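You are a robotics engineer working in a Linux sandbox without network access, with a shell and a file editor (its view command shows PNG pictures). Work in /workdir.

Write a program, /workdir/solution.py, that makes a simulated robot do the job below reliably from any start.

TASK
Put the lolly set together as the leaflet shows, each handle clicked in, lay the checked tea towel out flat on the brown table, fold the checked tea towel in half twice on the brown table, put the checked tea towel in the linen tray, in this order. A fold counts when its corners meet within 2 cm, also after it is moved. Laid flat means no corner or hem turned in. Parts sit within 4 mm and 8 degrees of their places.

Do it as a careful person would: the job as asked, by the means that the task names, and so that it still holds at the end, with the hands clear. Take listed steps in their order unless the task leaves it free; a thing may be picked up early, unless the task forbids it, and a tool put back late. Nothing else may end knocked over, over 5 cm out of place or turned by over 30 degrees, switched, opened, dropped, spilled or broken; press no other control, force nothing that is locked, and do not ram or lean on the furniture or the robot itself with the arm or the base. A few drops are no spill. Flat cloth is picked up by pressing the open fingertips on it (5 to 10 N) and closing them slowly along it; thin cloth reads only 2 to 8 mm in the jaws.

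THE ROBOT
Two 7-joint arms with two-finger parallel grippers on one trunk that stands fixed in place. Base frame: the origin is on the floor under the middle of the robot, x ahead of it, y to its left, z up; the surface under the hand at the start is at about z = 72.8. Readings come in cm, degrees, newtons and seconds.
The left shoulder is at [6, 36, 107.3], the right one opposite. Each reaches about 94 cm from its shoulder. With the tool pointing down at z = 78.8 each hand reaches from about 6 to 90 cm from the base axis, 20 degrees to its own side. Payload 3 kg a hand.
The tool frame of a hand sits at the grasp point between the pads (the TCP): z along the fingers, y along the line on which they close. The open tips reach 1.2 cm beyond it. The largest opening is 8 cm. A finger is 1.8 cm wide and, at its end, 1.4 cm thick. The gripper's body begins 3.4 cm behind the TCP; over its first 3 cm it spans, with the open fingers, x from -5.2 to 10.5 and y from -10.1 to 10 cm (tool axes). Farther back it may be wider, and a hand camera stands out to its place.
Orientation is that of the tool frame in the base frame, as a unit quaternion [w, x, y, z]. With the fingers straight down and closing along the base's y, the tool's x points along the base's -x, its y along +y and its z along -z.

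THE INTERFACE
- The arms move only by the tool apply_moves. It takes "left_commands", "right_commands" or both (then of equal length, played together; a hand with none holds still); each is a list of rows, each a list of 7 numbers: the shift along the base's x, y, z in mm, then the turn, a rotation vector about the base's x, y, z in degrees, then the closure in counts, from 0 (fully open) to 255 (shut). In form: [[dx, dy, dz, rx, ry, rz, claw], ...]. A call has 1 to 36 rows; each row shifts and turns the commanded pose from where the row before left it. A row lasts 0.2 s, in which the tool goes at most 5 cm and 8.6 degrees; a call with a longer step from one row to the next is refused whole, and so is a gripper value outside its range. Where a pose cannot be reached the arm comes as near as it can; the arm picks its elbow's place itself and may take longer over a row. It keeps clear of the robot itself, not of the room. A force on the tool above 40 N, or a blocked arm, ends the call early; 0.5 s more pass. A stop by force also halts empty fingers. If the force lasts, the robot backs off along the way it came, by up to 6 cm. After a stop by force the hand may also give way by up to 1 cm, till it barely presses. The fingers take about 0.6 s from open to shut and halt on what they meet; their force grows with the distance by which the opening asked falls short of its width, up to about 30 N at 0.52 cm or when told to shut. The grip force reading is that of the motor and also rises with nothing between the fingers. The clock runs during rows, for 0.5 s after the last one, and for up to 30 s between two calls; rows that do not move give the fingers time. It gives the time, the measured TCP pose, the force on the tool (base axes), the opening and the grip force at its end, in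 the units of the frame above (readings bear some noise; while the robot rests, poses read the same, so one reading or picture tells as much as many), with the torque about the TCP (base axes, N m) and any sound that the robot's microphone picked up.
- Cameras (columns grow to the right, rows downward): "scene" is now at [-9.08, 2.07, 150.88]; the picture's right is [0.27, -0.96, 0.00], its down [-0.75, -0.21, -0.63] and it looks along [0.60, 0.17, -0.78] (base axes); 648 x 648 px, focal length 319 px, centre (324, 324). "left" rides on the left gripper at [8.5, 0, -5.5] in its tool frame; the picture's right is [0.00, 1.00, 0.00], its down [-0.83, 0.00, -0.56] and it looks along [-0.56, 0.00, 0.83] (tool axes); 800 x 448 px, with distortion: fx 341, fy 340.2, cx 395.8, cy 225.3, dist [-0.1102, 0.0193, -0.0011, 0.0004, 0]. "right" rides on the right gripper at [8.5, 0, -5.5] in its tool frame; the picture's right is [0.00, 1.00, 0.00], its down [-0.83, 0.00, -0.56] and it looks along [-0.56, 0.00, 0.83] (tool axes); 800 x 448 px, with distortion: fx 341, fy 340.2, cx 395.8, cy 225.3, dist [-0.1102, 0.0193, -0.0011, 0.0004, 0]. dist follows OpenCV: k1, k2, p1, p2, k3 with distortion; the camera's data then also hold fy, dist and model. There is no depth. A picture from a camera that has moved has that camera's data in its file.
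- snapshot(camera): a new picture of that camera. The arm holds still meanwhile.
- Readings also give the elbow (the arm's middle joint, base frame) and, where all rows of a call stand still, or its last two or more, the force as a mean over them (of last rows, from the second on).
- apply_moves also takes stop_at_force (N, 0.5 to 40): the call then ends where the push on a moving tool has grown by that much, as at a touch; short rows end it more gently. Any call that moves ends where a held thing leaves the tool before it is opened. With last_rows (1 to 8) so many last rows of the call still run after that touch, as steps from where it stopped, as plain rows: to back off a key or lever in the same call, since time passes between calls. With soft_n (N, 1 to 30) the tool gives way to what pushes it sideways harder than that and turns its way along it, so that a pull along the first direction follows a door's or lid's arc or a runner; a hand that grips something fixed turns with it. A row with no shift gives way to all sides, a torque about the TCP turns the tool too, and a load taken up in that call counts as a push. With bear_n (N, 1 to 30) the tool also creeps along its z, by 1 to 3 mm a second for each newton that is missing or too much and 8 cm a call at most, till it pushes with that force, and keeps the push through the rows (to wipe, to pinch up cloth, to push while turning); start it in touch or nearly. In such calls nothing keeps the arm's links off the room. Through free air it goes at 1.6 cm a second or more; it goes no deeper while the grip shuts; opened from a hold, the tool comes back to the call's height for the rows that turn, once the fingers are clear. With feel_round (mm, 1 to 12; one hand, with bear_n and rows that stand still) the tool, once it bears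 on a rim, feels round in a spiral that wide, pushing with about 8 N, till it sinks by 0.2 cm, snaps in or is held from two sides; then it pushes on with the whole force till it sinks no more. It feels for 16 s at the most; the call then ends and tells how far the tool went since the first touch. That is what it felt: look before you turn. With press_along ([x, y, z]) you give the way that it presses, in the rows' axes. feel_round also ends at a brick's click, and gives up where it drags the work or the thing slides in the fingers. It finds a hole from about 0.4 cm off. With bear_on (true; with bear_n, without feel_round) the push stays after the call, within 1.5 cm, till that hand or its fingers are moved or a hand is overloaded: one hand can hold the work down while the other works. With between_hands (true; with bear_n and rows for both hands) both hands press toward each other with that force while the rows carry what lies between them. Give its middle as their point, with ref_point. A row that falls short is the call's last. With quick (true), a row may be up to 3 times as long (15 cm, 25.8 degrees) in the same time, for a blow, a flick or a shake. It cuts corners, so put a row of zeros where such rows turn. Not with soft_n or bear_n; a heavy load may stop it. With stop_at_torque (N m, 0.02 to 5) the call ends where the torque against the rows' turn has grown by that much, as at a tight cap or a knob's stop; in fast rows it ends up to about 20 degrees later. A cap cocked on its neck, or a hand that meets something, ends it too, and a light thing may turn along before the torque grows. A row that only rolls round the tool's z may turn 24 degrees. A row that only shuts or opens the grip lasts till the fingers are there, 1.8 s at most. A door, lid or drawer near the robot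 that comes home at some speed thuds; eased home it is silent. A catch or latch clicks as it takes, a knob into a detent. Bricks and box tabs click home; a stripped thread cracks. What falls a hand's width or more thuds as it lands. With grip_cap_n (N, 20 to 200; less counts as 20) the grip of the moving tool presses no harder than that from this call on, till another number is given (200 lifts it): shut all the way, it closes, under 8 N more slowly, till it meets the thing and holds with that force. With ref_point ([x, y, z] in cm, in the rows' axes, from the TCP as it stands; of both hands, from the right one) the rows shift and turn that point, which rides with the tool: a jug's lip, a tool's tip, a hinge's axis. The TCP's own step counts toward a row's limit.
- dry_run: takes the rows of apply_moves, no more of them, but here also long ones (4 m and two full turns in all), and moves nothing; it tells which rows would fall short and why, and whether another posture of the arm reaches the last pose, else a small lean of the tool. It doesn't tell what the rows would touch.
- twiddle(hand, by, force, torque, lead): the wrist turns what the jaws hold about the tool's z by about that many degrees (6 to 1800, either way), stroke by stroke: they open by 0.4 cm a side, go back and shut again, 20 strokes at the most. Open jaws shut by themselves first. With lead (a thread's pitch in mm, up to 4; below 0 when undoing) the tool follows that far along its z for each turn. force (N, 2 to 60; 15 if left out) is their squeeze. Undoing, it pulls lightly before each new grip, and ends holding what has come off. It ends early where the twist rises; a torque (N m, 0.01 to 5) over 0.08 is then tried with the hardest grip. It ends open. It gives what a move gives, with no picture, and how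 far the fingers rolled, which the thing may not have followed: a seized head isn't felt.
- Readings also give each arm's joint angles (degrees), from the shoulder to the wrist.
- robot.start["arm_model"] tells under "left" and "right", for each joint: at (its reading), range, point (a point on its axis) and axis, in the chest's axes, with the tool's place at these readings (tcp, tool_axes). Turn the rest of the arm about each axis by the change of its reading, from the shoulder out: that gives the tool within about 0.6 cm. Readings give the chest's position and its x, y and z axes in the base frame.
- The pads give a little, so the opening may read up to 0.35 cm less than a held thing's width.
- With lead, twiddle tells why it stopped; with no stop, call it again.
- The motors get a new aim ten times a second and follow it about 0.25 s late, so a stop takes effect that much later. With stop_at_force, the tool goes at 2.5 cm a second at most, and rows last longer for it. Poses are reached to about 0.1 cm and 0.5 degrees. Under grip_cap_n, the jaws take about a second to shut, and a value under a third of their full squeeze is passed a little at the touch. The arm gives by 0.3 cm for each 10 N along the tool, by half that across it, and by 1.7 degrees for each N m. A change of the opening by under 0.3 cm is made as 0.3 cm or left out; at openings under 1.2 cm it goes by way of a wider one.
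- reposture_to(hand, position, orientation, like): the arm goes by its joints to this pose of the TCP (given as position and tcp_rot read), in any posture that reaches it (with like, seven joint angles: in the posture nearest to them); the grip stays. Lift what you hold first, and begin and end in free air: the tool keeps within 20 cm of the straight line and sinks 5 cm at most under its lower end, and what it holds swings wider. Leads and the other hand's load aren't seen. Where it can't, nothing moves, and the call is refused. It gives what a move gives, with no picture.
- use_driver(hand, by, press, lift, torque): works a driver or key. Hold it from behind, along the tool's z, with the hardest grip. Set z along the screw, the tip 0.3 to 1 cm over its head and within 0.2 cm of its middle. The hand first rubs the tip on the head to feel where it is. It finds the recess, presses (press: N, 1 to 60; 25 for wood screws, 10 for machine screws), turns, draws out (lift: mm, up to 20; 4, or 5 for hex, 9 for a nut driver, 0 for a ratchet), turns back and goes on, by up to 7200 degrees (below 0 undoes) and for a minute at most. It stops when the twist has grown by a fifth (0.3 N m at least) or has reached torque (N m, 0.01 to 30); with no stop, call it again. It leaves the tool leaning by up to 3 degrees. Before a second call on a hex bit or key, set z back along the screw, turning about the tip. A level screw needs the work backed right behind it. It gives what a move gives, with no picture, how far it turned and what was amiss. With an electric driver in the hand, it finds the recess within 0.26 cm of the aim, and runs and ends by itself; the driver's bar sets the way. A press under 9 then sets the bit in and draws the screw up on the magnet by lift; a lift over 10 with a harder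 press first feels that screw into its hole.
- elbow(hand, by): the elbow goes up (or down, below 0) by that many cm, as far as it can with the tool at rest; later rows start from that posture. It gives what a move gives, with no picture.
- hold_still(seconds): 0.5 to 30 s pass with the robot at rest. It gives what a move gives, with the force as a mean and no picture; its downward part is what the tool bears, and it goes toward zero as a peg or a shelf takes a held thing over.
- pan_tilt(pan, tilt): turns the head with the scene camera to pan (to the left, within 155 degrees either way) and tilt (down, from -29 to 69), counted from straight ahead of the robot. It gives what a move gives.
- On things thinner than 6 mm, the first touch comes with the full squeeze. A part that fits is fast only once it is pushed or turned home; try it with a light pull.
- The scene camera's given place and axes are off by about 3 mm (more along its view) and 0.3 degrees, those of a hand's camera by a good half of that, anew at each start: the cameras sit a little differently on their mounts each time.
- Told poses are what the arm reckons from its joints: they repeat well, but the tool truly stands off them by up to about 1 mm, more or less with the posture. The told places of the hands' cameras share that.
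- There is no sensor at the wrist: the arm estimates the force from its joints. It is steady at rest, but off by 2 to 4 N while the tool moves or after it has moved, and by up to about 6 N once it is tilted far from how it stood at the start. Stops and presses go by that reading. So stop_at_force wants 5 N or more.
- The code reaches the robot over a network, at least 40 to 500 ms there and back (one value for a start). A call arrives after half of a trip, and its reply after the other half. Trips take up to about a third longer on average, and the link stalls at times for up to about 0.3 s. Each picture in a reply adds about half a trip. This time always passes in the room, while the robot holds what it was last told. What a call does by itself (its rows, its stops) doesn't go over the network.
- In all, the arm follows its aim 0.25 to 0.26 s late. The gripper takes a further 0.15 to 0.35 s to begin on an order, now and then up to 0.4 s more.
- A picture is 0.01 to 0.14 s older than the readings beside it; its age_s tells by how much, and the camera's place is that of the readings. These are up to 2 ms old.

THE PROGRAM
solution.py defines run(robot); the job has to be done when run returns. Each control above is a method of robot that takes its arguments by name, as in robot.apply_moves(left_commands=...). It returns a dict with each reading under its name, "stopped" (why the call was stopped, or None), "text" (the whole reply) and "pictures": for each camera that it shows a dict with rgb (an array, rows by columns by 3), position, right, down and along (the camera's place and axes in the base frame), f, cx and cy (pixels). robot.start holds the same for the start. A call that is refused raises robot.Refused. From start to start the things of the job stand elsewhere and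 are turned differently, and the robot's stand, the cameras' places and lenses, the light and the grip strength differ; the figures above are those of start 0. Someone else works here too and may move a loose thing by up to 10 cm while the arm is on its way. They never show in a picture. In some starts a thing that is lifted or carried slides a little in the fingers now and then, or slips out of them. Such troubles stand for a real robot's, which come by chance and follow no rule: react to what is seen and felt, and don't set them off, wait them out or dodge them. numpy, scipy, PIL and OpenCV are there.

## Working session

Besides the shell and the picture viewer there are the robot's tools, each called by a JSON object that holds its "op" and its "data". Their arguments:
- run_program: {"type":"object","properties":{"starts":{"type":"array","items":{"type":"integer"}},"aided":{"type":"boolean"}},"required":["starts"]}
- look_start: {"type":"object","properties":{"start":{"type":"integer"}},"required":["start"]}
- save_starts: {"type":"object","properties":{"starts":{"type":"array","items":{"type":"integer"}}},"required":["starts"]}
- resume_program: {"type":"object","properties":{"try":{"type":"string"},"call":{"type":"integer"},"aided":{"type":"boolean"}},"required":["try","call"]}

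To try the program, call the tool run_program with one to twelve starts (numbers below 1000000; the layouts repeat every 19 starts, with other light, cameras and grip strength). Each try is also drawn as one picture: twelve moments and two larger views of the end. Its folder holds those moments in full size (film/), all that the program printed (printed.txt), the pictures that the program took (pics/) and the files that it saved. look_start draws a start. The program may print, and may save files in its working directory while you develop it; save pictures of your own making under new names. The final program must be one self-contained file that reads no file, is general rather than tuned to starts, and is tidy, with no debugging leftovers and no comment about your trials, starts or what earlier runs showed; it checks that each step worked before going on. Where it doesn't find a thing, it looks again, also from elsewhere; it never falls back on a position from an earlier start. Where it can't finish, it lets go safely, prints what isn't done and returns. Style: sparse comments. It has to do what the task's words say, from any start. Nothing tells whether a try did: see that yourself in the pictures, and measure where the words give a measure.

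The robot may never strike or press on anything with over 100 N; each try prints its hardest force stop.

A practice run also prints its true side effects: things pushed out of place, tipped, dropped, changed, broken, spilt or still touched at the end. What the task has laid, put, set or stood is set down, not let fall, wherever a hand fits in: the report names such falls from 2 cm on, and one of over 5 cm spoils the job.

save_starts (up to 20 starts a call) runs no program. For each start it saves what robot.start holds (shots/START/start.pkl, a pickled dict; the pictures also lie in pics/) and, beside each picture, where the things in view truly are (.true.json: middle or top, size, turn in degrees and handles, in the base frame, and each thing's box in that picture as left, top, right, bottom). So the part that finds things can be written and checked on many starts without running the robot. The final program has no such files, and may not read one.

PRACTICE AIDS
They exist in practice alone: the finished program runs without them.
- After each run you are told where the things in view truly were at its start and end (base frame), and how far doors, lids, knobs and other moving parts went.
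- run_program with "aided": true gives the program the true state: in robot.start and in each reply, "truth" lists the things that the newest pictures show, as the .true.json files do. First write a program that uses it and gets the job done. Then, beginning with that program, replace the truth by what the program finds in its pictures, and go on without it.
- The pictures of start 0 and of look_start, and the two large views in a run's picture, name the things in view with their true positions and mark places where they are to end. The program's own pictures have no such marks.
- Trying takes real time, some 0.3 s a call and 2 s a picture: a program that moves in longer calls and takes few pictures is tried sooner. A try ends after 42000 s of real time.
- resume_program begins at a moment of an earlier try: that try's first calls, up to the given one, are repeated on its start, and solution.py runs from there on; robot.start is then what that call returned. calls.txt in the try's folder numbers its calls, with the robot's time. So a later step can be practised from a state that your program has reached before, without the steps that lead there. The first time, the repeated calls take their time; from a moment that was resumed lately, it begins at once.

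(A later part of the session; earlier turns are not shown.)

```bash
cd /workdir; cat src/00_core.py src/01_dev.py src/05_rig.py
```

```text
"""Assembles the lolly set, then spreads the tea towel, folds it twice and lays it in the tray.

Lengths are in cm and angles in degrees; poses are 4x4 matrices in the base frame.
"""
import itertools

import cv2
import numpy as np
from scipy import ndimage, optimize
from scipy.spatial import ConvexHull, cKDTree
from scipy.spatial.transform import Rotation

HANDS = ("left", "right")
OTHER = {"left": "right", "right": "left"}
SIDE = {"left": 1.0, "right": -1.0}
X, Y, Z = np.eye(3)
OPEN = 8.0
TIP = 1.2
ARM_RADIUS = 7.0


class Failure(Exception):
    """A step did not work."""


# ---------------------------------------------------------------- geometry

def unit(v):
    v = np.asarray(v, float)
    return v / np.maximum(np.linalg.norm(v, axis=-1, keepdims=True), 1e-12)


def norm(v):
    return np.linalg.norm(v, axis=-1)


def heading(degrees):
    return np.array([np.cos(np.radians(degrees)), np.sin(np.radians(degrees)), 0.0])


def bearing(v):
    return float(np.degrees(np.arctan2(v[1], v[0])))


def wrap(degrees, period=360.0):
    return (degrees + period / 2) % period - period / 2


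def angle_between(a, b):
    return float(np.degrees(np.arccos(np.clip(unit(a) @ unit(b), -1, 1))))


def at_height(p, z):
    return np.array([p[0], p[1], z], float)


def rot(axis, degrees):
    return cv2.Rodrigues(unit(axis) * np.radians(degrees))[0]


def rotvec(R):
    return Rotation.from_matrix(R).as_rotvec(degrees=True)


def frame(p=(0, 0, 0), R=None):
    T = np.eye(4)
    T[:3, 3] = p
    if R is not None:
        T[:3, :3] = R
    return T


def inverse(T):
    return frame(-T[:3, :3].T @ T[:3, 3], T[:3, :3].T)


def apply(T, points):
    return np.asarray(points, float) @ T[:3, :3].T + T[:3, 3]


def shifted(T, by):
    return frame(T[:3, 3] + by, T[:3, :3])


def backed(T, by):
    return shifted(T, -by * T[:3, 2])


def twist(v):
    """Small motion from three shifts and a rotation vector."""
    return frame(v[:3], cv2.Rodrigues(np.radians(np.asarray(v[3:6], float)))[0])


def aim(p, along, x_side):
    """Frame at p whose z points along `along`, with its x toward `x_side`."""
    z = unit(along)
    y = unit(np.cross(z, x_side))
    return frame(p, np.column_stack([np.cross(y, z), y, z]))


def down(p, yaw=0.0, lean=0.0):
    """Tool pointing down with its camera at the back of `yaw`; `lean` swings the tips forward."""
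    ahead = heading(yaw)
    c, s = np.cos(np.radians(lean)), np.sin(np.radians(lean))
    return aim(p, s * ahead - c * Z, -c * ahead - s * Z)


def gap(A, B):
    return float(norm(A[:3, 3] - B[:3, 3])), float(norm(rotvec(A[:3, :3] @ B[:3, :3].T)))


def blend(A, B, share):
    turn = rotvec(B[:3, :3] @ A[:3, :3].T) * share
    return frame(A[:3, 3] + share * (B[:3, 3] - A[:3, 3]), cv2.Rodrigues(np.radians(turn))[0] @ A[:3, :3])


# ---------------------------------------------------------------- pictures

class Picture:
    def __init__(self, data, camera):
        self.rgb = np.ascontiguousarray(data["rgb"])
        self.camera, self.tool, self.opening = camera, None, OPEN
        self.told = aim(data["position"], data["along"], data["right"])
        self.pose = self.told
        self.focal = np.array([data["f"], data.get("fy", data["f"])], float)
        self.centre = np.array([data["cx"], data["cy"]], float) - 0.5
        self.dist = np.array(data.get("dist", np.zeros(5)), float)
        self.height, self.width = self.rgb.shape[:2]
        self.cache = {}

    @property
    def eye(self):
        return self.pose[:3, 3]

    def _distort(self, n):
        k1, k2, p1, p2, _ = self.dist
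        x, y = n[..., 0], n[..., 1]
        r2 = np.minimum(x * x + y * y, 4.0)
        gain = 1 + k1 * r2 + k2 * r2 * r2
        return np.stack([x * gain + 2 * p1 * x * y + p2 * (r2 + 2 * x * x),
                         y * gain + p1 * (r2 + 2 * y * y) + 2 * p2 * x * y], -1)

    def depth(self, points):
        return (np.asarray(points, float) - self.eye) @ self.pose[:3, 2]

    def project(self, points):
        local = (np.asarray(points, float) - self.eye) @ self.pose[:3, :3]
        flat = np.clip(local[..., :2] / np.maximum(local[..., 2:], 1e-3), -12, 12)
        return self._distort(flat) * self.focal + self.centre

    def rays(self, pixels):
        seen = (np.asarray(pixels, float) - self.centre) / self.focal
        n = seen.copy()
        for _ in range(12 if self.dist.any() else 0):
            n += seen - self._distort(n)
        return unit(np.concatenate([n, np.ones_like(n[..., :1])], -1) @ self.pose[:3, :3].T)

    def on_plane(self, pixels, point, normal=Z):
        rays = self.rays(pixels)
        return self.eye + rays * (((point - self.eye) @ normal) / (rays @ normal))[..., None]

    def on_level(self, pixels, z):
        return self.on_plane(pixels, z * Z)

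    def inside(self, pixels, margin=0):
        u, v = pixels[..., 0], pixels[..., 1]
        return (u >= margin) & (v >= margin) & (u <= self.width - 1 - margin) & (v <= self.height - 1 - margin)


def sample(image, pixels, mode=cv2.INTER_LINEAR):
    pixels = np.asarray(pixels, np.float32)
    grid = pixels if pixels.ndim == 3 else pixels.reshape(1, -1, 2)
    return cv2.remap(image, grid, None, mode).reshape(pixels.shape[:-1] + image.shape[2:])


def triangulate(eyes, rays):
    """The point nearest to all rays, and its greatest distance from one."""
    across = [np.eye(3) - np.outer(r, r) for r in rays]
    point = np.linalg.lstsq(sum(across), sum(a @ e for a, e in zip(across, eyes)), rcond=None)[0]
    return point, max(norm(a @ (point - e)) for a, e in zip(across, eyes))


# ---------------------------------------------------------------- arms

class Arm:
    """Kinematics of one arm, for choosing poses and postures that it reaches with ease."""

    def __init__(self, start, hand):
        model = start["arm_model"][hand]
        chest = frame(start["chest position"], np.array(start["chest axes"]).T)
        self.zero = np.array(model["at"], float)
        self.low, self.high = np.array(model["range"], float).T
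        self.points = apply(chest, model["point"])
        self.axes = unit(np.array(model["axis"]) @ chest[:3, :3].T)
        self.tool = read_pose(start, hand)
        self.shoulder = self.points[0]
        self.rest = self.zero * [0, 0, 0, 1, 0, 1, 0]
        self.skews = np.array([np.cross(np.eye(3), a) for a in self.axes])

    def forward(self, joints):
        turns = np.radians(np.atleast_2d(joints) - self.zero)
        R, p = np.tile(np.eye(3), (len(turns), 1, 1)), np.zeros((len(turns), 3))
        points, axes = [], []
        for turn, point, axis, K in zip(turns.T[..., None, None], self.points, self.axes, self.skews):
            points.append(R @ point + p)
            axes.append(R @ axis)
            R = R @ (np.eye(3) + np.sin(turn) * K + (1 - np.cos(turn)) * (K @ K))
            p = points[-1] - R @ point
        return R @ self.tool[:3, 3] + p, R @ self.tool[:3, :3], np.stack(points, 1), np.stack(axes, 1)

    def tool_at(self, joints):
        p, R, _, _ = self.forward(joints)
        return frame(p[0], R[0])

    def balls(self, joints):
        """Centres of balls of ARM_RADIUS that cover the arm down to the wrist."""
        _, tool, points, axes = self.forward(joints)
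        shoulder, elbow, wrist, flange = (points[:, k] for k in (1, 3, 5, 6))
        lines = ((shoulder, elbow, 4), (elbow, wrist, 6), (wrist - 3 * axes[:, 5], wrist + 3 * axes[:, 5], 2),
                 (flange - 12 * tool[..., 2], flange - 8 * tool[..., 2], 2))
        return np.concatenate([np.linspace(a, b, n, axis=1) for a, b, n in lines], 1)

    def roll_room(self, joints):
        return min(joints[6] - self.low[6], self.high[6] - joints[6])

    def path(self, first, last, start, goal, shares):
        """Poses from `start` to `goal` while the joints turn evenly from `first` to `last`."""
        poses = [frame(p, R) for p, R in zip(*self.forward(first + shares[:, None] * (last - first))[:2])]
        errors = inverse(poses[0]) @ start, inverse(poses[-1]) @ goal
        return [pose @ blend(*errors, share) for pose, share in zip(poses, shares)]

    def solve(self, poses, seed=None, rounds=40):
        """Joint angles for each pose and their distance from the limits (below 0: out of reach)."""
        poses = np.asarray(poses).reshape(-1, 4, 4)
        if seed is None:
            q = np.tile(self.rest, (len(poses), 1))
            out = poses[:, :3, 3] - self.shoulder
            q[:, 0] = np.degrees(np.arctan2(out[:, 1], out[:, 0])) * np.sign(self.axes[0, 2])
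            _, R, _, axes = self.forward(q)
            quat = Rotation.from_matrix(poses[:, :3, :3] @ R.transpose(0, 2, 1)).as_quat()
            roll = 2 * np.degrees(np.arctan2((quat[:, :3] * axes[:, 6]).sum(1), quat[:, 3]))
            middle = (self.low[6] + self.high[6]) / 2
            q[:, 6] = middle + wrap(roll - middle)
        else:
            q = np.broadcast_to(seed, (len(poses), 7)).astype(float)
        for k in range(rounds + 1):
            p, R, points, axes = self.forward(q)
            turn = Rotation.from_matrix(poses[:, :3, :3] @ R.transpose(0, 2, 1)).as_rotvec()
            error = np.hstack([(poses[:, :3, 3] - p) / 40, turn])
            if k == rounds:
                break
            J = np.concatenate([np.cross(axes, p[:, None] - points) / 40, axes], 2).transpose(0, 2, 1)
            ease = (self.rest - q) * [0, 0, 0.3, 0, 0.03, 0, 0]
            ease += 0.5 * (np.maximum(self.low + 25 - q, 0) - np.maximum(q - self.high + 25, 0))
            ease = np.radians(ease)[..., None] * (k < rounds - 6)
            step = ease + J.transpose(0, 2, 1) @ np.linalg.solve(
                J @ J.transpose(0, 2, 1) + 0.002 * np.eye(6), error[..., None] - J @ ease)
            step = np.degrees(step[..., 0])
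            q = np.clip(q + step / np.maximum(np.abs(step).max(1, keepdims=True) / 20, 1), self.low, self.high)
        slack = np.minimum(q - self.low, self.high - q)
        slack[:, 3] = np.minimum(slack[:, 3], q[:, 3] - 30)
        return q, np.where(norm(error) < 0.004, slack.min(1), -1.0 - 100 * norm(error))


def read_pose(reply, hand):
    w, x, y, z = reply[hand + "_tcp_rot"]
    return frame(reply[hand + "_position"], Rotation.from_quat([x, y, z, w]).as_matrix())


import time, pickle  #D
np.set_printoptions(precision=2, suppress=True, linewidth=220)  #D
T0, CALLS, LOGFILE = time.time(), [0, 0.0], [None]  #D
def log(*a):  #D
    print(f"[{CALLS[0]} {CALLS[1]:.0f}s {time.time() - T0:.0f}r]", *(np.round(x, 2) if isinstance(x, (float, tuple)) and not any(isinstance(y, str) for y in np.ravel(x)) else x for x in a), file=LOGFILE[0], flush=True)  #D
PICS = [0]  #D
def note(kind, **k):  #D
    pickle.dump(dict(k, kind=kind, pic=PICS[0], call=CALLS[0]), open("notes.pkl", "ab"))  #D
def extra(rig):  #D
    return " | ".join(l for l in rig.state["text"].split("\n") if not l.startswith(("left_", "right_", "chest", "head", "clock")) and "joints allow" not in l)  #D
class Spy:  #D
    def __init__(self, robot):  #D
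        self.robot, self.start, self.Refused, self.truth = robot, robot.start, robot.Refused, []  #D
        LOGFILE[0] = open("log.txt", "w")  #D
    def __getattr__(self, name):  #D
        def call(**k):  #D
            CALLS[0] += 1  #D
            r = getattr(self.robot, name)(**k)  #D
            CALLS[1] = r.get("clock", CALLS[1]) or CALLS[1]  #D
            if name == "snapshot":  #D
                PICS[0] += 1  #D
                self.truth = r.get("truth") or []  #D
            return r  #D
        return call  #D
def dump(room, name, **more):  #D
    t = lambda x: None if x is None else (x.shape.name, x.pose)  #D
    pickle.dump(dict({k: t(getattr(room, k)) for k in ("table", "tray", "leaflet", "stand", "block")}, loose=[t(x) for x in room.loose], seated={k: t(x) for k, x in room.seated.items()}, heap=room.heap, errors=room.rig.mount_errors, mounts=room.rig.mounts, start={k: v for k, v in room.rig.robot.start.items() if k not in ('pictures', 'text', 'truth')}, **more), open(name, "wb"))  #D
def tell(rig, text, camera=None):  #D
    camera and rig.look(camera)  #D
    t = [t for t in rig.robot.truth if t["name"] == "checked tea towel"]  #D
    log(text, *(("| true", " ".join("%.1f,%.1f,%.1f" % tuple(c) for c in t[0]["own_corners"]), t[0]["lies_open"]) if t else ()))  #D
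    return np.array(t[0]["own_corners"]) if t else None  #D
class Rig:
    """The robot, driven by absolute poses."""

    def __init__(self, robot):
        self.robot = robot
        self.state = robot.start
        self.arms = {h: Arm(robot.start, h) for h in HANDS}
        self.asked = {h: OPEN for h in HANDS}
        self.mounts = {h: inverse(self.pose(h)) @ self.shoot(h).told for h in HANDS}
        self.mount_errors = {h: np.eye(4) for h in HANDS}

    def pose(self, hand):
        return read_pose(self.state, hand)

    def place(self, hand):
        return np.array(self.state[hand + "_position"], float)

    def opening(self, hand):
        return float(self.state[hand + "_gripper_width"])

    def force(self, hand):
        return np.array(self.state[hand + "_wrist_force"], float)

    def heard(self, *sounds):
        return any(line.startswith("heard") and sound in line for line in self.state["text"].splitlines() for sound in sounds)

    def joints(self, hand):
        return np.array(self.state[hand + "_joint angles"], float)

    def shoot(self, camera):
        return Picture(self.robot.snapshot(camera=camera)["pictures"][camera], camera)

    def look(self, camera):
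        picture = self.shoot(camera)
        if camera in HANDS:
            picture.tool, picture.opening = picture.told @ inverse(self.mounts[camera]), self.opening(camera)
            picture.pose = picture.told @ self.mount_errors[camera]
        return picture

    def row(self, hand, shift=(0, 0, 0), turn=(0, 0, 0)):
        claw = float(np.clip(255 * (1 - self.asked[hand] / OPEN), 0, 255))
        return [*(10.0 * float(s) for s in shift), *map(float, turn), claw]

    def send(self, rows, **options):
        self.state = self.robot.apply_moves(**{h + "_commands": r for h, r in rows.items()}, **options)
        return self.state["stopped"]

    def play(self, tracks, **options):
        """Runs through one pose a row for each hand; returns why it stopped early, or None."""
        count = len(next(iter(tracks.values())))
        for first in range(0, count, 36):
            rows = {}
            for hand, track in tracks.items():
                now, rows[hand] = self.pose(hand), []
                for goal in track[first:first + 36]:
                    shift, turn = goal[:3, 3] - now[:3, 3], rotvec(goal[:3, :3] @ now[:3, :3].T)
                    share = 1 / max(1, norm(shift) / 4.95, norm(turn) / 8.55)
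                    rows[hand].append(self.row(hand, shift * share, turn * share))
                    now = blend(now, goal, share)
            stopped = self.send(rows, **options)
            if stopped:
                return stopped
        return None

    def move_both(self, goals, speed=4.0, turn=8.0, settle=1, smooth=1, **options):
        """Straight moves through each hand's list of poses, in step with each other, averaged over `smooth` rows."""
        ways = {h: [self.pose(h)] + (g if isinstance(g, list) else [g]) for h, g in goals.items()}
        tracks = {h: [] for h in ways}
        for leg in range(len(next(iter(ways.values()))) - 1):
            spans = np.array([gap(way[leg], way[leg + 1]) for way in ways.values()])
            count = max(1, int(np.ceil((spans / [speed, turn]).max())))
            for hand, way in ways.items():
                tracks[hand] += [blend(way[leg], way[leg + 1], (k + 1) / count) for k in range(count)]
        for hand, way in ways.items():
            track = np.array(way[:1] * (smooth - 1) + tracks[hand] + way[-1:] * (settle + smooth - 1))
            tracks[hand] = [frame(track[k - smooth:k, :3, 3].mean(0), track[k - 1, :3, :3]) for k in range(smooth, len(track) + 1)]
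        return self.play(tracks, **options)

    def move(self, hand, goal, **options):
        return self.move_both({hand: goal}, **options)

    def probe(self, hand, goal, speed, force):
        """Moves toward the goal until something stops the hand twice at one place; tells whether it did."""
        for _ in range(6):
            before = self.place(hand)
            if not self.move(hand, goal, speed=speed, stop_at_force=force):
                return False
            if norm(self.place(hand) - before) < 0.15:
                break
            speed = min(speed, 0.16)
        return True

    def swing(self, ways, speed):
        """Follows each hand's poses, slowly where it sinks near the table, and ends in the posture of its last joints."""
        steps = np.array([[(*gap(a, b), (a[2, 3] - b[2, 3]) * (b[2, 3] < TABLE_HEIGHT + 16)) for a, b in zip(poses, poses[1:])]
                          for poses, _ in ways.values()])
        rows = np.concatenate([[0], np.cumsum((steps / [speed, 8.2, 1.5]).max((0, 2)) + 1e-6)])
        marks = np.interp(np.linspace(0, rows[-1], int(rows[-1]) + 2)[1:-1], rows, np.arange(len(rows)))
        stopped = self.play({h: [blend(*poses[int(m):int(m) + 2], m % 1) for m in marks] + [poses[-1]] * 2
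                             for h, (poses, _) in ways.items()})
        for hand, (poses, joints) in ways.items():
            drift = np.diff(self.arms[hand].balls([self.joints(hand), joints[-1]]), axis=0)[0]
            if not stopped and (norm(drift).max() > 9 or not self.is_at(hand, poses[-1])):
                if self.place(hand)[2] > TABLE_HEIGHT + 20:
                    self.reposture(hand, poses[-1], joints[-1])
                elif drift[3, 2] > 1:
                    self.state = self.robot.elbow(hand=hand, by=float(drift[3, 2]))
                    log("  elbow", hand, drift[3], np.diff(self.arms[hand].balls([self.joints(hand), joints[-1]]), axis=0)[0][3], gap(self.pose(hand), poses[-1]))  #D
        return stopped

    def is_at(self, hand, goal, within=0.5):
        shift, turn = gap(self.pose(hand), goal)
        return shift < within and turn < 6 * within

    def reposture(self, hand, goal, joints):
        x, y, z, w = Rotation.from_matrix(goal[:3, :3]).as_quat().tolist()
        try:
            self.state = self.robot.reposture_to(hand=hand, position=goal[:3, 3].tolist(),
                                                 orientation=[w, x, y, z], like=joints.tolist())
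        except self.robot.Refused:
            if not self.is_at(hand, goal):
                raise Failure(f"the {hand} arm finds no way to its goal") from None

    def grip(self, hands, width, wait=1, **options):
        hands = [hands] if isinstance(hands, str) else list(hands)
        for hand in hands:
            self.asked[hand] = width
        self.send({h: [self.row(h)] * (1 + wait) for h in hands}, **options)
        return self.opening(hands[0])

    def rest(self, seconds=0.5):
        self.state = self.robot.hold_still(seconds=seconds)

    def turn_head(self, pan, tilt):
        self.state = self.robot.pan_tilt(pan=float(pan), tilt=float(tilt))
```

```bash
cd /workdir; cat src/12_models.py src/18_room.py src/90_run.py src/95_dev.py
```

```text
def rounded(wx, wy, cut, *heights):
    return Hull([(i * (wx / 2 - a), j * (wy / 2 - cut + a), z)
                 for i in (-1, 1) for j in (-1, 1) for a in (0, cut) for z in heights])


# The parts have z up as they sit in the finished set, and x across their thin side.
MOULD = Shape("mould", "pale",
              [taper((0, 1.4, 3.1), (1.6, 2.0, 4.0), (6.4, 2.0, 4.0)), taper((6.4, 2.7, 4.7), (7.2, 2.7, 4.7))],
              [rot(Y, 180), rot(Y, 86), rot(X, 86), np.eye(3)])
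HANDLE = Shape("handle", "orange",
               [taper((0, 0.28, 0.5), (0.4, 0.28, 1.0), (4.4, 0.28, 1.0)),
                taper((4.38, 1.15, 3.1), (4.68, 1.45, 3.4), (5.1, 1.45, 3.4)),
                taper((5.1, 2.66, 4.64), (5.38, 2.66, 4.64)), rounded(0.86, 2.18, 0.18, 5.38, 8.5)],
               [rot(Y, 106), rot(Y, 77), rot(X, 111), rot(X, 68)])
FUNNEL = Shape("funnel", "green",
               [turned((0, 0.78), (0.4, 1.1), (2.5, 1.1)), turned((2.45, 1.65), (4.42, 4.32), (5.4, 4.32))],
               [rot(Y, 180), rot(Y, 69), rot(Y, 90)])
STAND = Shape("stand", "blue", [box((-8.2, -3.6, 0), (8.2, 3.6, 4.2)), box((-1.4, 3.6, 0), (1.4, 6.8, 4.2))], grain=0.9)
BLOCK = Shape("block", "wood", [taper((0, 16.4, 5.2), (3.0, 16.4, 5.2))], grain=0.9)
TRAY = Shape("tray", "wood", [rounded(31.0, 23.0, 1.0, 0, 3.5)], grain=1.5)
LEAFLET = Shape("leaflet", "pale", [taper((0, 19.3, 42.0), (26.5, 0.3, 42.0))], grain=2.0)
TABLE = Shape("table", "brown", [box((0, -64, -3), (70, 64, 0))], grain=30.0)
LONG, SHORT = 50.0, 35.0
DIAGONAL = float(np.hypot(LONG, SHORT))
CORNERS = np.array([(1, 1, 0), (1, -1, 0), (-1, -1, 0), (-1, 1, 0)]) * [SHORT / 2, LONG / 2, 0]
SHEET = Shape("towel", "cloth", [taper((0, SHORT, LONG), (2, SHORT, LONG))], grain=2.0)
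TABLE_HEIGHT = 72.8
TRAY_FLOOR = 0.6
JAW_ROOM = 0.7

SEATS = ([(MOULD, frame((x, 0, 0.8))) for x in (-5.6, 0, 5.6)]
         + [(HANDLE, frame((x, 0, 2.95))) for x in (-5.6, 0, 5.6)]
         + [(FUNNEL, frame((0, 5.4, 1.65)))])
DEPTHS = {MOULD: 3.4, HANDLE: 5.05, FUNNEL: 2.55}

PAD = Shape("pad", "black", [Hull([(s * x, y, z) for s in (-1, 1) for y in (0.0, 1.02)
                                   for x, z in ((0.8, -0.56), (0.8, 0.95), (0.7, 1.14), (0.52, 1.22))])])
FINGER = Shape("finger", "pale",
               [box((-0.88, 0, -0.58), (0.88, 1.42, TIP)),
                Hull([(s * x, y, z) for s in (-1, 1) for x, y, z in (
                    (0.9, 0.9, -0.5), (0.9, 1.6, -0.5), (1.05, 2.65, -2.5), (1.05, 1.5, -4.0), (1.05, 2.65, -4.0))])])
GRIPPER = Shape("gripper", "pale",
                [taper((-3.4, 3.9, 20.0), (-5.0, 4.2, 20.5), (-10.0, 4.8, 20.2)),
                 box((-5.2, -1.8, -7.6), (-2.0, 1.8, -4.5)),
                 Hull([(x, y, z) for y in (-1.1, 1.1) for x, z in ((7.6, -6.1), (9.35, -4.9), (10.6, -6.7), (8.8, -7.9))]),
                 Hull([(x, y, z + dz) for y in (-0.5, 0.5) for dz in (-0.6, 0.6) for x, z in ((2, -8.8), (8.5, -6.7))]),
                 rounded(9.2, 9.2, 2.7, -10.0, -28.0)], grain=1.0)
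BALL = Shape("ball", "pale", [turned(*((ARM_RADIUS * np.sin(a), 2.1 * ARM_RADIUS * np.cos(a)) for a in (-1.2, -0.4, 0.4, 1.2)))],
             grain=9.0)


def fingers(tool, opening, shape=FINGER):
    return [Thing(shape, tool @ frame(R=rot(Z, turn)) @ frame(opening / 2 * Y)) for turn in (0, 180)]


def hand_parts(tool, opening):
    return fingers(tool, opening) + [Thing(GRIPPER, tool)]


def clearance(parts, points, enough=3.0):
    """Distance between solids and a cloud of points, up to `enough`."""
    for part in parts:
        local = apply(inverse(part.pose), points)
        for hull in part.shape.hulls:
            reach = max(enough, 0.0)
            near = ((local > hull.corners.min(0) - reach) & (local < hull.corners.max(0) + reach)).all(1)
            if near.any():
                enough = min(enough, float(hull.distance(local[near]).min()))
    return enough


def skin_of(things):
    return np.vstack([t.skin for t in things])


class Room:
    """What stands where, and moves of the arms that keep clear of it."""

    def __init__(self, rig):
        self.rig = rig
        self.table = self.tray = self.leaflet = self.stand = self.block = None
        self.loose, self.seated, self.carried = [], {}, {}
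        self.heap, self.felt = np.zeros((0, 3)), False

    @property
    def z(self):
        return TABLE_HEIGHT if self.table is None else self.table.pose[2, 3]

    def things(self, but=None):
        fixed = [self.tray, self.leaflet, self.stand, self.block]
        return [t for t in fixed + self.loose + list(self.seated.values()) if t is not None and t is not but]

    def obstacles(self, but=None):
        return np.vstack([np.zeros((1, 3))] + [t.skin for t in self.things(but)])

    def hand_room(self, parts, points):
        return min(clearance(parts, points), *(p.lowest - self.z for p in parts))

    def arm_room(self, hand, joints, points):
        balls = self.rig.arms[hand].balls(joints)[0]
        high = points[points[:, 2] > balls[:, 2].min() - ARM_RADIUS - 4]
        return norm(balls[:, None] - high).min(initial=balls[:, 2].min() - self.z) - ARM_RADIUS

    def room_between(self, joints):
        """Distance from each arm to the other arm and hand."""
        balls = {h: self.rig.arms[h].balls(joints[h])[0] for h in HANDS}
        room = norm(balls["left"][:, None] - balls["right"]).min() - 2 * ARM_RADIUS
        for hand in HANDS:
            body = Thing(GRIPPER, self.rig.arms[hand].tool_at(joints[hand]))
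            room = min(room, body.distance(balls[OTHER[hand]]).min() - ARM_RADIUS)
        return room

    def solids(self, hand, tool):
        parts = hand_parts(tool, self.rig.asked[hand])
        if hand in self.carried:
            shape, hold = self.carried[hand]
            parts.append(Thing(shape, tool @ inverse(hold)))
        return parts

    def raised(self, pose, level):
        return shifted(pose, max(0.0, self.z + level - pose[2, 3]) * Z)

    def ways(self, hand, start, goal):
        """Ways from one pose with its joints to another, which rise over what stands between.

        The tool turns as evenly turning joints would turn it. With a part in the hand, the ways that
        keep it low and far from the table's rim come first.
        """
        arm, relief, shares = self.rig.arms[hand], self.relief(), np.linspace(0, 1, 41)
        poses = np.array(arm.path(start[1], goal[1], start[0], goal[0], shares))
        solids = self.solids(hand, np.eye(4))
        cloud = np.unique(skin_of(solids).round(), axis=0) @ poses[:, :3, :3].transpose(0, 2, 1)
        tracks, (a, b), found = [poses[:, :3, 3]], poses[[0, -1], :3, 3], []
        if hand in self.carried:
            for bulge, (early, late) in itertools.product((0, 7, -7, 14, -14, 21, -21), ((0, 1), (0, 0.5), (0.5, 1))):
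                s = ramp(shares, early, late)[:, None]
                tracks.append(a + s * (b - a) + bulge * np.sin(np.pi * s) * unit(np.cross(b - a, Z)))
        for track, spare in itertools.product(tracks, (0, 8, 18)):
            points = track[:, None] + cloud
            lift = (self.z + relief(points) - points[..., 2]).max(1) + spare + 1.5 * (hand not in self.carried) * np.sin(np.pi * shares)
            lift = ndimage.maximum_filter1d(np.maximum(lift, 0), 3)
            track = track + (lift - 50 * np.abs(shares[:, None] - shares)).max(1, keepdims=True) * Z
            load = track + poses[:, :3, :3] @ solids[-1].middle
            risk = load[:, 2] + (0.7 * np.maximum(18 - self.rim_distance(load), 0) if hand in self.carried else 0)
            found.append((risk.max() + risk.mean() + 0.04 * norm(np.diff(load, axis=0)).sum() + 0.1 * spare, track))
        steps = np.clip(np.arange(-4, len(shares) + 4), 0, len(shares) - 1)
        for _, track in sorted(found, key=lambda way: way[0]):
            way = poses[steps]
            way[:, :3, 3] = np.vstack([np.linspace(a, track[0], 5)[:-1], track, np.linspace(track[-1], b, 5)[1:]])
            joints, slack = arm.solve(way, start[1] + shares[steps, None] * (goal[1] - start[1]), 12)
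            if slack.min() >= 0:
                yield way, joints

    def mutual_room(self, now, ways):
        room = 3.0
        for k in range(1, len(next(iter(ways.values()))[0]), 2):
            tools, joints = ({h: ways[h][part][k] if h in ways else now[h][part] for h in HANDS} for part in (0, 1))
            room = min(room, self.room_between(joints))
            if gap(*tools.values())[0] < 40:
                room = clearance(self.solids("left", tools["left"]), skin_of(self.solids("right", tools["right"])), room)
        return room

    def route(self, now, goals):
        """The first ways to the goals on which the arms have room, and that room."""
        points, chosen, least = self.obstacles(), {}, np.inf
        for hand in sorted(goals, key=lambda h: h not in self.carried):
            best = -np.inf, None
            for way in itertools.islice(self.ways(hand, now[hand], goals[hand]), 30):
                rooms = np.array([self.arm_room(hand, joints, points) for joints in way[1]])
                room = min(rooms[:7].min() + max(1.0, 1.5 - rooms[0]), rooms[7:-6].min(), rooms[-6:].min() + 1.0)
                if room > best[0] and len(chosen) + 1 == len(goals):
                    room = min(room, self.mutual_room(now, {**chosen, hand: way}))
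                if room > best[0] + 0.2:
                    best = room, way
                if room > 1.2:
                    break
            if best[1] is None:
                return best
            least, chosen[hand] = min(least, best[0]), best[1]
        return least, chosen

    def travel(self, goals, seeds=None):
        """Takes the hands to their goals, one after the other if need be."""
        rig, best, stops = self.rig, (-np.inf, []), {}
        for hand, goal in goals.items():
            (joints,), (slack,) = rig.arms[hand].solve(goal, (seeds or {}).get(hand))
            if slack < 0:
                raise Failure(f"a goal is out of the {hand} arm's reach")
            if not rig.is_at(hand, goal, 0.2):
                stops[hand] = goal, joints
        homes = {h: (self.home(h), rig.arms[h].solve(self.home(h))[0][0]) for h in stops if h not in self.carried}
        orders = [[stops] if stops else []]
        if len(stops) == 2:
            orders += [[{a: stops[a]}, {b: stops[b]}] for a, b in OTHER.items()]
            orders += [[{b: homes[b]}, {a: stops[a]}, {b: stops[b]}] for a, b in OTHER.items() if b in homes]
        elif homes:
            orders.append([homes, stops])
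        for posture, order in itertools.product((rig.joints, lambda h: rig.arms[h].solve(rig.pose(h))[0][0]), orders):
            now, legs, room = {h: (rig.pose(h), posture(h)) for h in HANDS}, [], np.inf
            for leg in order:
                free, ways = self.route(now, leg)
                now, legs, room = {**now, **leg}, legs + [ways], min(room, free)
            if room > best[0] + 0.3:
                best = room, legs
            if room > 1.0:
                break
        log("travel", list(goals), round(best[0], 1), [list(w) for w in best[1]]) if best[0] < 1.2 or len(best[1]) > 1 else 0  #D
        if best[0] < 0.3:
            raise Failure("there is no clear way for the arms")
        for ways in best[1]:
            [log("    high", h, *(round(f([self.solids(h, t)[-1].middle[2] - self.z for t in ways[h][0]]), 1) for f in (np.mean, np.max))) for h in ways if h in self.carried]  #D
            self.check(rig.swing(ways, 2.5 if set(ways) & set(self.carried) else 4.6), {h: way[0][-1] for h, way in ways.items()})

    def go(self, goals, **options):
        if not all(self.rig.is_at(h, goal, 0.05) for h, goal in goals.items()):
            stopped = self.rig.move_both(goals, **options)
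            if not stopped and not all(self.rig.is_at(h, goal, 0.3) for h, goal in goals.items()):
                stopped = self.rig.move_both(goals)
            self.check(stopped, goals)

    def check(self, stopped, goals):
        if stopped:
            raise Failure(f"a move was stopped: {stopped}")
        if not all(self.rig.is_at(h, goal, 0.6) for h, goal in goals.items()):
            log(self.rig.state["text"])  #D
            raise Failure("a hand did not get to its goal")

    def home(self, hand):
        return down([42, 50 * SIDE[hand], self.z + 48], 0, 20)

    def park(self, hands=HANDS):
        self.travel({h: self.home(h) for h in hands})

    def vantage(self, hand, target, distance, yaw, lean=-12):
        """The reachable pose nearest to the wished one from which a hand's camera looks at the target."""
        poses, costs = [], []
        for turn, tilt, scale in itertools.product((0, 20, -20, 45, -45), (0, 12, -12, 24, -24, 40), (1, 0.8, 1.2)):
            tool = down((0, 0, 0), yaw + turn, lean + tilt)
            camera = tool @ self.rig.mounts[hand]
            poses.append(shifted(tool, target - scale * distance * camera[:3, 2] - camera[:3, 3]))
            costs.append(abs(turn) + abs(tilt) + 60 * abs(scale - 1))
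        joints, slack = self.rig.arms[hand].solve(poses)
        points = self.obstacles()
        for k in np.argsort(costs + 2 * np.maximum(22 - slack, 0)):
            if slack[k] > 3 and min(self.hand_room(hand_parts(poses[k], OPEN), points),
                                    self.arm_room(hand, joints[k], points)) > 2.5:
                return poses[k]
        return None

    def look_at(self, hand, target, distance, yaws, lean=-12):
        pictures = []
        for yaw in yaws:
            pose = self.vantage(hand, target, distance, yaw, lean)
            if pose is not None:
                self.travel({hand: pose})
                pictures.append(self.rig.look(hand))
        return pictures

    def ease(self, hand, wished, joints):
        """The pose, with its joints, that keeps the fingertips at the wished place and turns the tool as little as it must."""
        arm, point = self.rig.arms[hand], wished[:3, 3]
        hinge = np.cross(point - arm.shoulder, Z)
        turns = np.array(list(itertools.product((0, 12, 25, 40, 55, 70, -15), (0, 25, -25, 55, -55, 95, -95, 140, -140))))
        poses = [backed(frame(point, rot(hinge, tilt) @ rot(Z, spin) @ wished[:3, :3]), TIP) for tilt, spin in turns]
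        poses = [shifted(p, max(0.0, point[2] - min(f.lowest for f in fingers(p, 1.0))) * Z) for p in poses]
        found, slack = arm.solve(poses, joints)
        costs = np.abs(turns) @ [1, 0.5] + 2 * np.maximum(20 - slack, 0) + np.maximum(np.abs(found - joints).max(1) - 110, 0)
        points = self.obstacles()
        for k in np.argsort(costs):
            if slack[k] > 3 and min(clearance(hand_parts(poses[k], 1.0), points), self.arm_room(hand, found[k], points)) > 0.3:
                return poses[k], found[k]
        raise Failure(f"a place is out of the {hand} arm's reach")

    def hidden(self, picture):
        """Pixels in which the robot or a thing hides the table."""
        rig, things = self.rig, hiders(picture, self.things(self.tray))
        arms = np.zeros((picture.height, picture.width), np.uint8)
        for hand in set(HANDS) - {picture.camera}:
            things += hand_parts(rig.pose(hand), rig.opening(hand))
            for ball in rig.arms[hand].balls(rig.joints(hand))[0]:
                Thing(BALL, frame(ball)).draw(picture, arms)
        return shadow(picture, things, 3) | (arms > 0)

    def towel_site(self, but=()):
        """The best place for the open towel, its long side across, and the room round it."""
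        sites = np.array([frame((x, y, 0), rot(Z, turn)) for turn, x, y in
                          itertools.product(range(-9, 10, 3), np.arange(19, 27, 0.5), range(-8, 22))])
        corners = np.array([apply(site, CORNERS) for site in sites])
        points = apply(inverse(self.table.pose), np.vstack([t.skin for t in self.things() if t not in but]))
        points = points[points[:, 2] < 2]
        free = np.array([(np.abs(apply(inverse(site), points)) - CORNERS[0])[:, :2].max(1).min() for site in sites])
        reach = np.max([norm(apply(self.table.pose, corners[:, k]) - self.rig.arms[h].shoulder) for k, h in enumerate(HANDS)], 0)
        k = np.argmin(np.maximum(5 - free, 0) ** 2 + np.maximum(4.5 - corners[..., 0].min(1), 0) ** 2 + 0.1 * reach)
        return self.table.pose @ sites[k], free[k]

    def calibrate_cameras(self):
        pictures = {h: [] for h in HANDS}
        for width in (5.0, 1.5):
            self.rig.grip(HANDS, width)
            for hand in HANDS:
                pictures[hand].append(self.rig.look(hand))
        for hand in HANDS:
            error, share = calibrate_mount(pictures[hand])
            log("mount", error[:3, 3], share)  #D
            if share > 0.4:
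                self.rig.mount_errors[hand] = error

    def find_furniture(self):
        for pan, tilt in ((0, 45), (15, 40), (-15, 50)):
            self.rig.turn_head(pan, tilt)
            picture = self.rig.look("scene")
            self.table = self.table or find_table(picture, self.z)
            if self.table:
                self.tray = self.tray or find_tray(picture, self.table)
                self.leaflet = self.leaflet or find_leaflet(picture, self.table)
                self.heap = find_heap(picture, self.table)
            if self.tray and self.leaflet:
                return
        if self.table is None:
            raise Failure("the table was not found")

    def feel_table(self, pictures):
        """Finds the table's height by a touch where the pictures show it bare."""
        plan, rig = Plan(self.table.pose, (0, 48), (-63, 10), 0.5), self.rig
        bare = np.max([plan.lay(p, colour_map(p, "brown")) for p in pictures], 0) > 0.5
        bare &= np.max([plan.lay(p, colour_map(p, c)) for p in pictures for c in ("orange", "green", "blue")], 0) < 0.5
        taken = plan.points[morph(~bare, cv2.MORPH_OPEN, 1)]
        spots, rim, free = self.free_spots((40, 68), (-60, 10))
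        free = np.min([free, cKDTree(taken).query(spots)[0], 2 * rim], 0)
        tools = [down(spots[k] + TIP * Z, yaw) for k in np.argsort(-free)[:12] for yaw in (0, 30, -30, 60, -60, 90)]
        points, rig.asked["right"] = np.vstack([self.obstacles(), taken + 6 * Z]), 1.5
        touch = max((tool for tool, slack in zip(tools, rig.arms["right"].solve([shifted(t, 16 * Z) for t in tools])[1])
                     if slack > 8), key=lambda tool: clearance(hand_parts(tool, 1.5), points), default=tools[0])
        self.travel({"right": shifted(touch, 16 * Z)})
        rig.move("right", shifted(touch, 2.5 * Z), speed=0.5, stop_at_force=8)
        if not rig.probe("right", shifted(touch, -2.5 * Z), 0.2, 6) or not rig.is_at("right", touch, 2.4):
            raise Failure("the table is not where it was seen")
        rise, self.felt = (rig.place("right")[2] - touch[2, 3]) * Z, True
        for thing in [self.table] + self.things():
            thing.pose = shifted(thing.pose, rise)
        self.go({"right": shifted(touch, 16 * Z)})

    def rim_distance(self, points):
        local = apply(inverse(self.table.pose), points)
        return np.min([local[:, 0], 70 - local[:, 0], 64 - np.abs(local[:, 1])], 0)

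    def free_spots(self, xs, ys):
        """Places on the table and the distance of each from its rim and from the nearest thing."""
        spots = Plan(frame(self.z * Z), xs, ys, 2.0).points.reshape(-1, 3)
        taken = cKDTree(np.vstack([self.obstacles(), self.heap])[:, :2])
        return spots, self.rim_distance(spots), taken.query(spots[:, :2])[0]

    def relief(self):
        """A function that tells how high over the table a hand has to keep at given points."""
        plan = Plan(frame(), (0, 140), (-130, 130), 1.0)
        heights = np.full(plan.points.shape[:2], 2.0, np.float32)
        points = np.vstack([self.obstacles() + 2 * Z, self.heap + 1.5 * Z])
        columns, rows = np.clip(plan.cells(points).round().astype(int), 0, (139, 259)).T
        np.maximum.at(heights, (rows, columns), points[:, 2] - self.z)
        heights = cv2.dilate(heights, disc(2))
        return lambda places: sample(heights, plan.cells(places), cv2.INTER_NEAREST)


def run(robot):
    robot = Spy(robot)  #D
    room = Room(Rig(robot))
    room.go({h: shifted(room.rig.pose(h), [-4, 0, 10]) for h in HANDS})
    room.park()
    room.calibrate_cameras()
    room.find_furniture()
    try:
        Assembly(room).run()
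    except Failure as trouble:
        print("Not done:", trouble)
    room.park()
    dump(room, f'room{CALLS[0]}.pkl')  #D


_run = run  #D
def run(robot):  #D
    import traceback  #D
    try: _run(robot)  #D
    except Exception as e: log(traceback.format_exc()); print("EXC", repr(e)[:80])  #D
```

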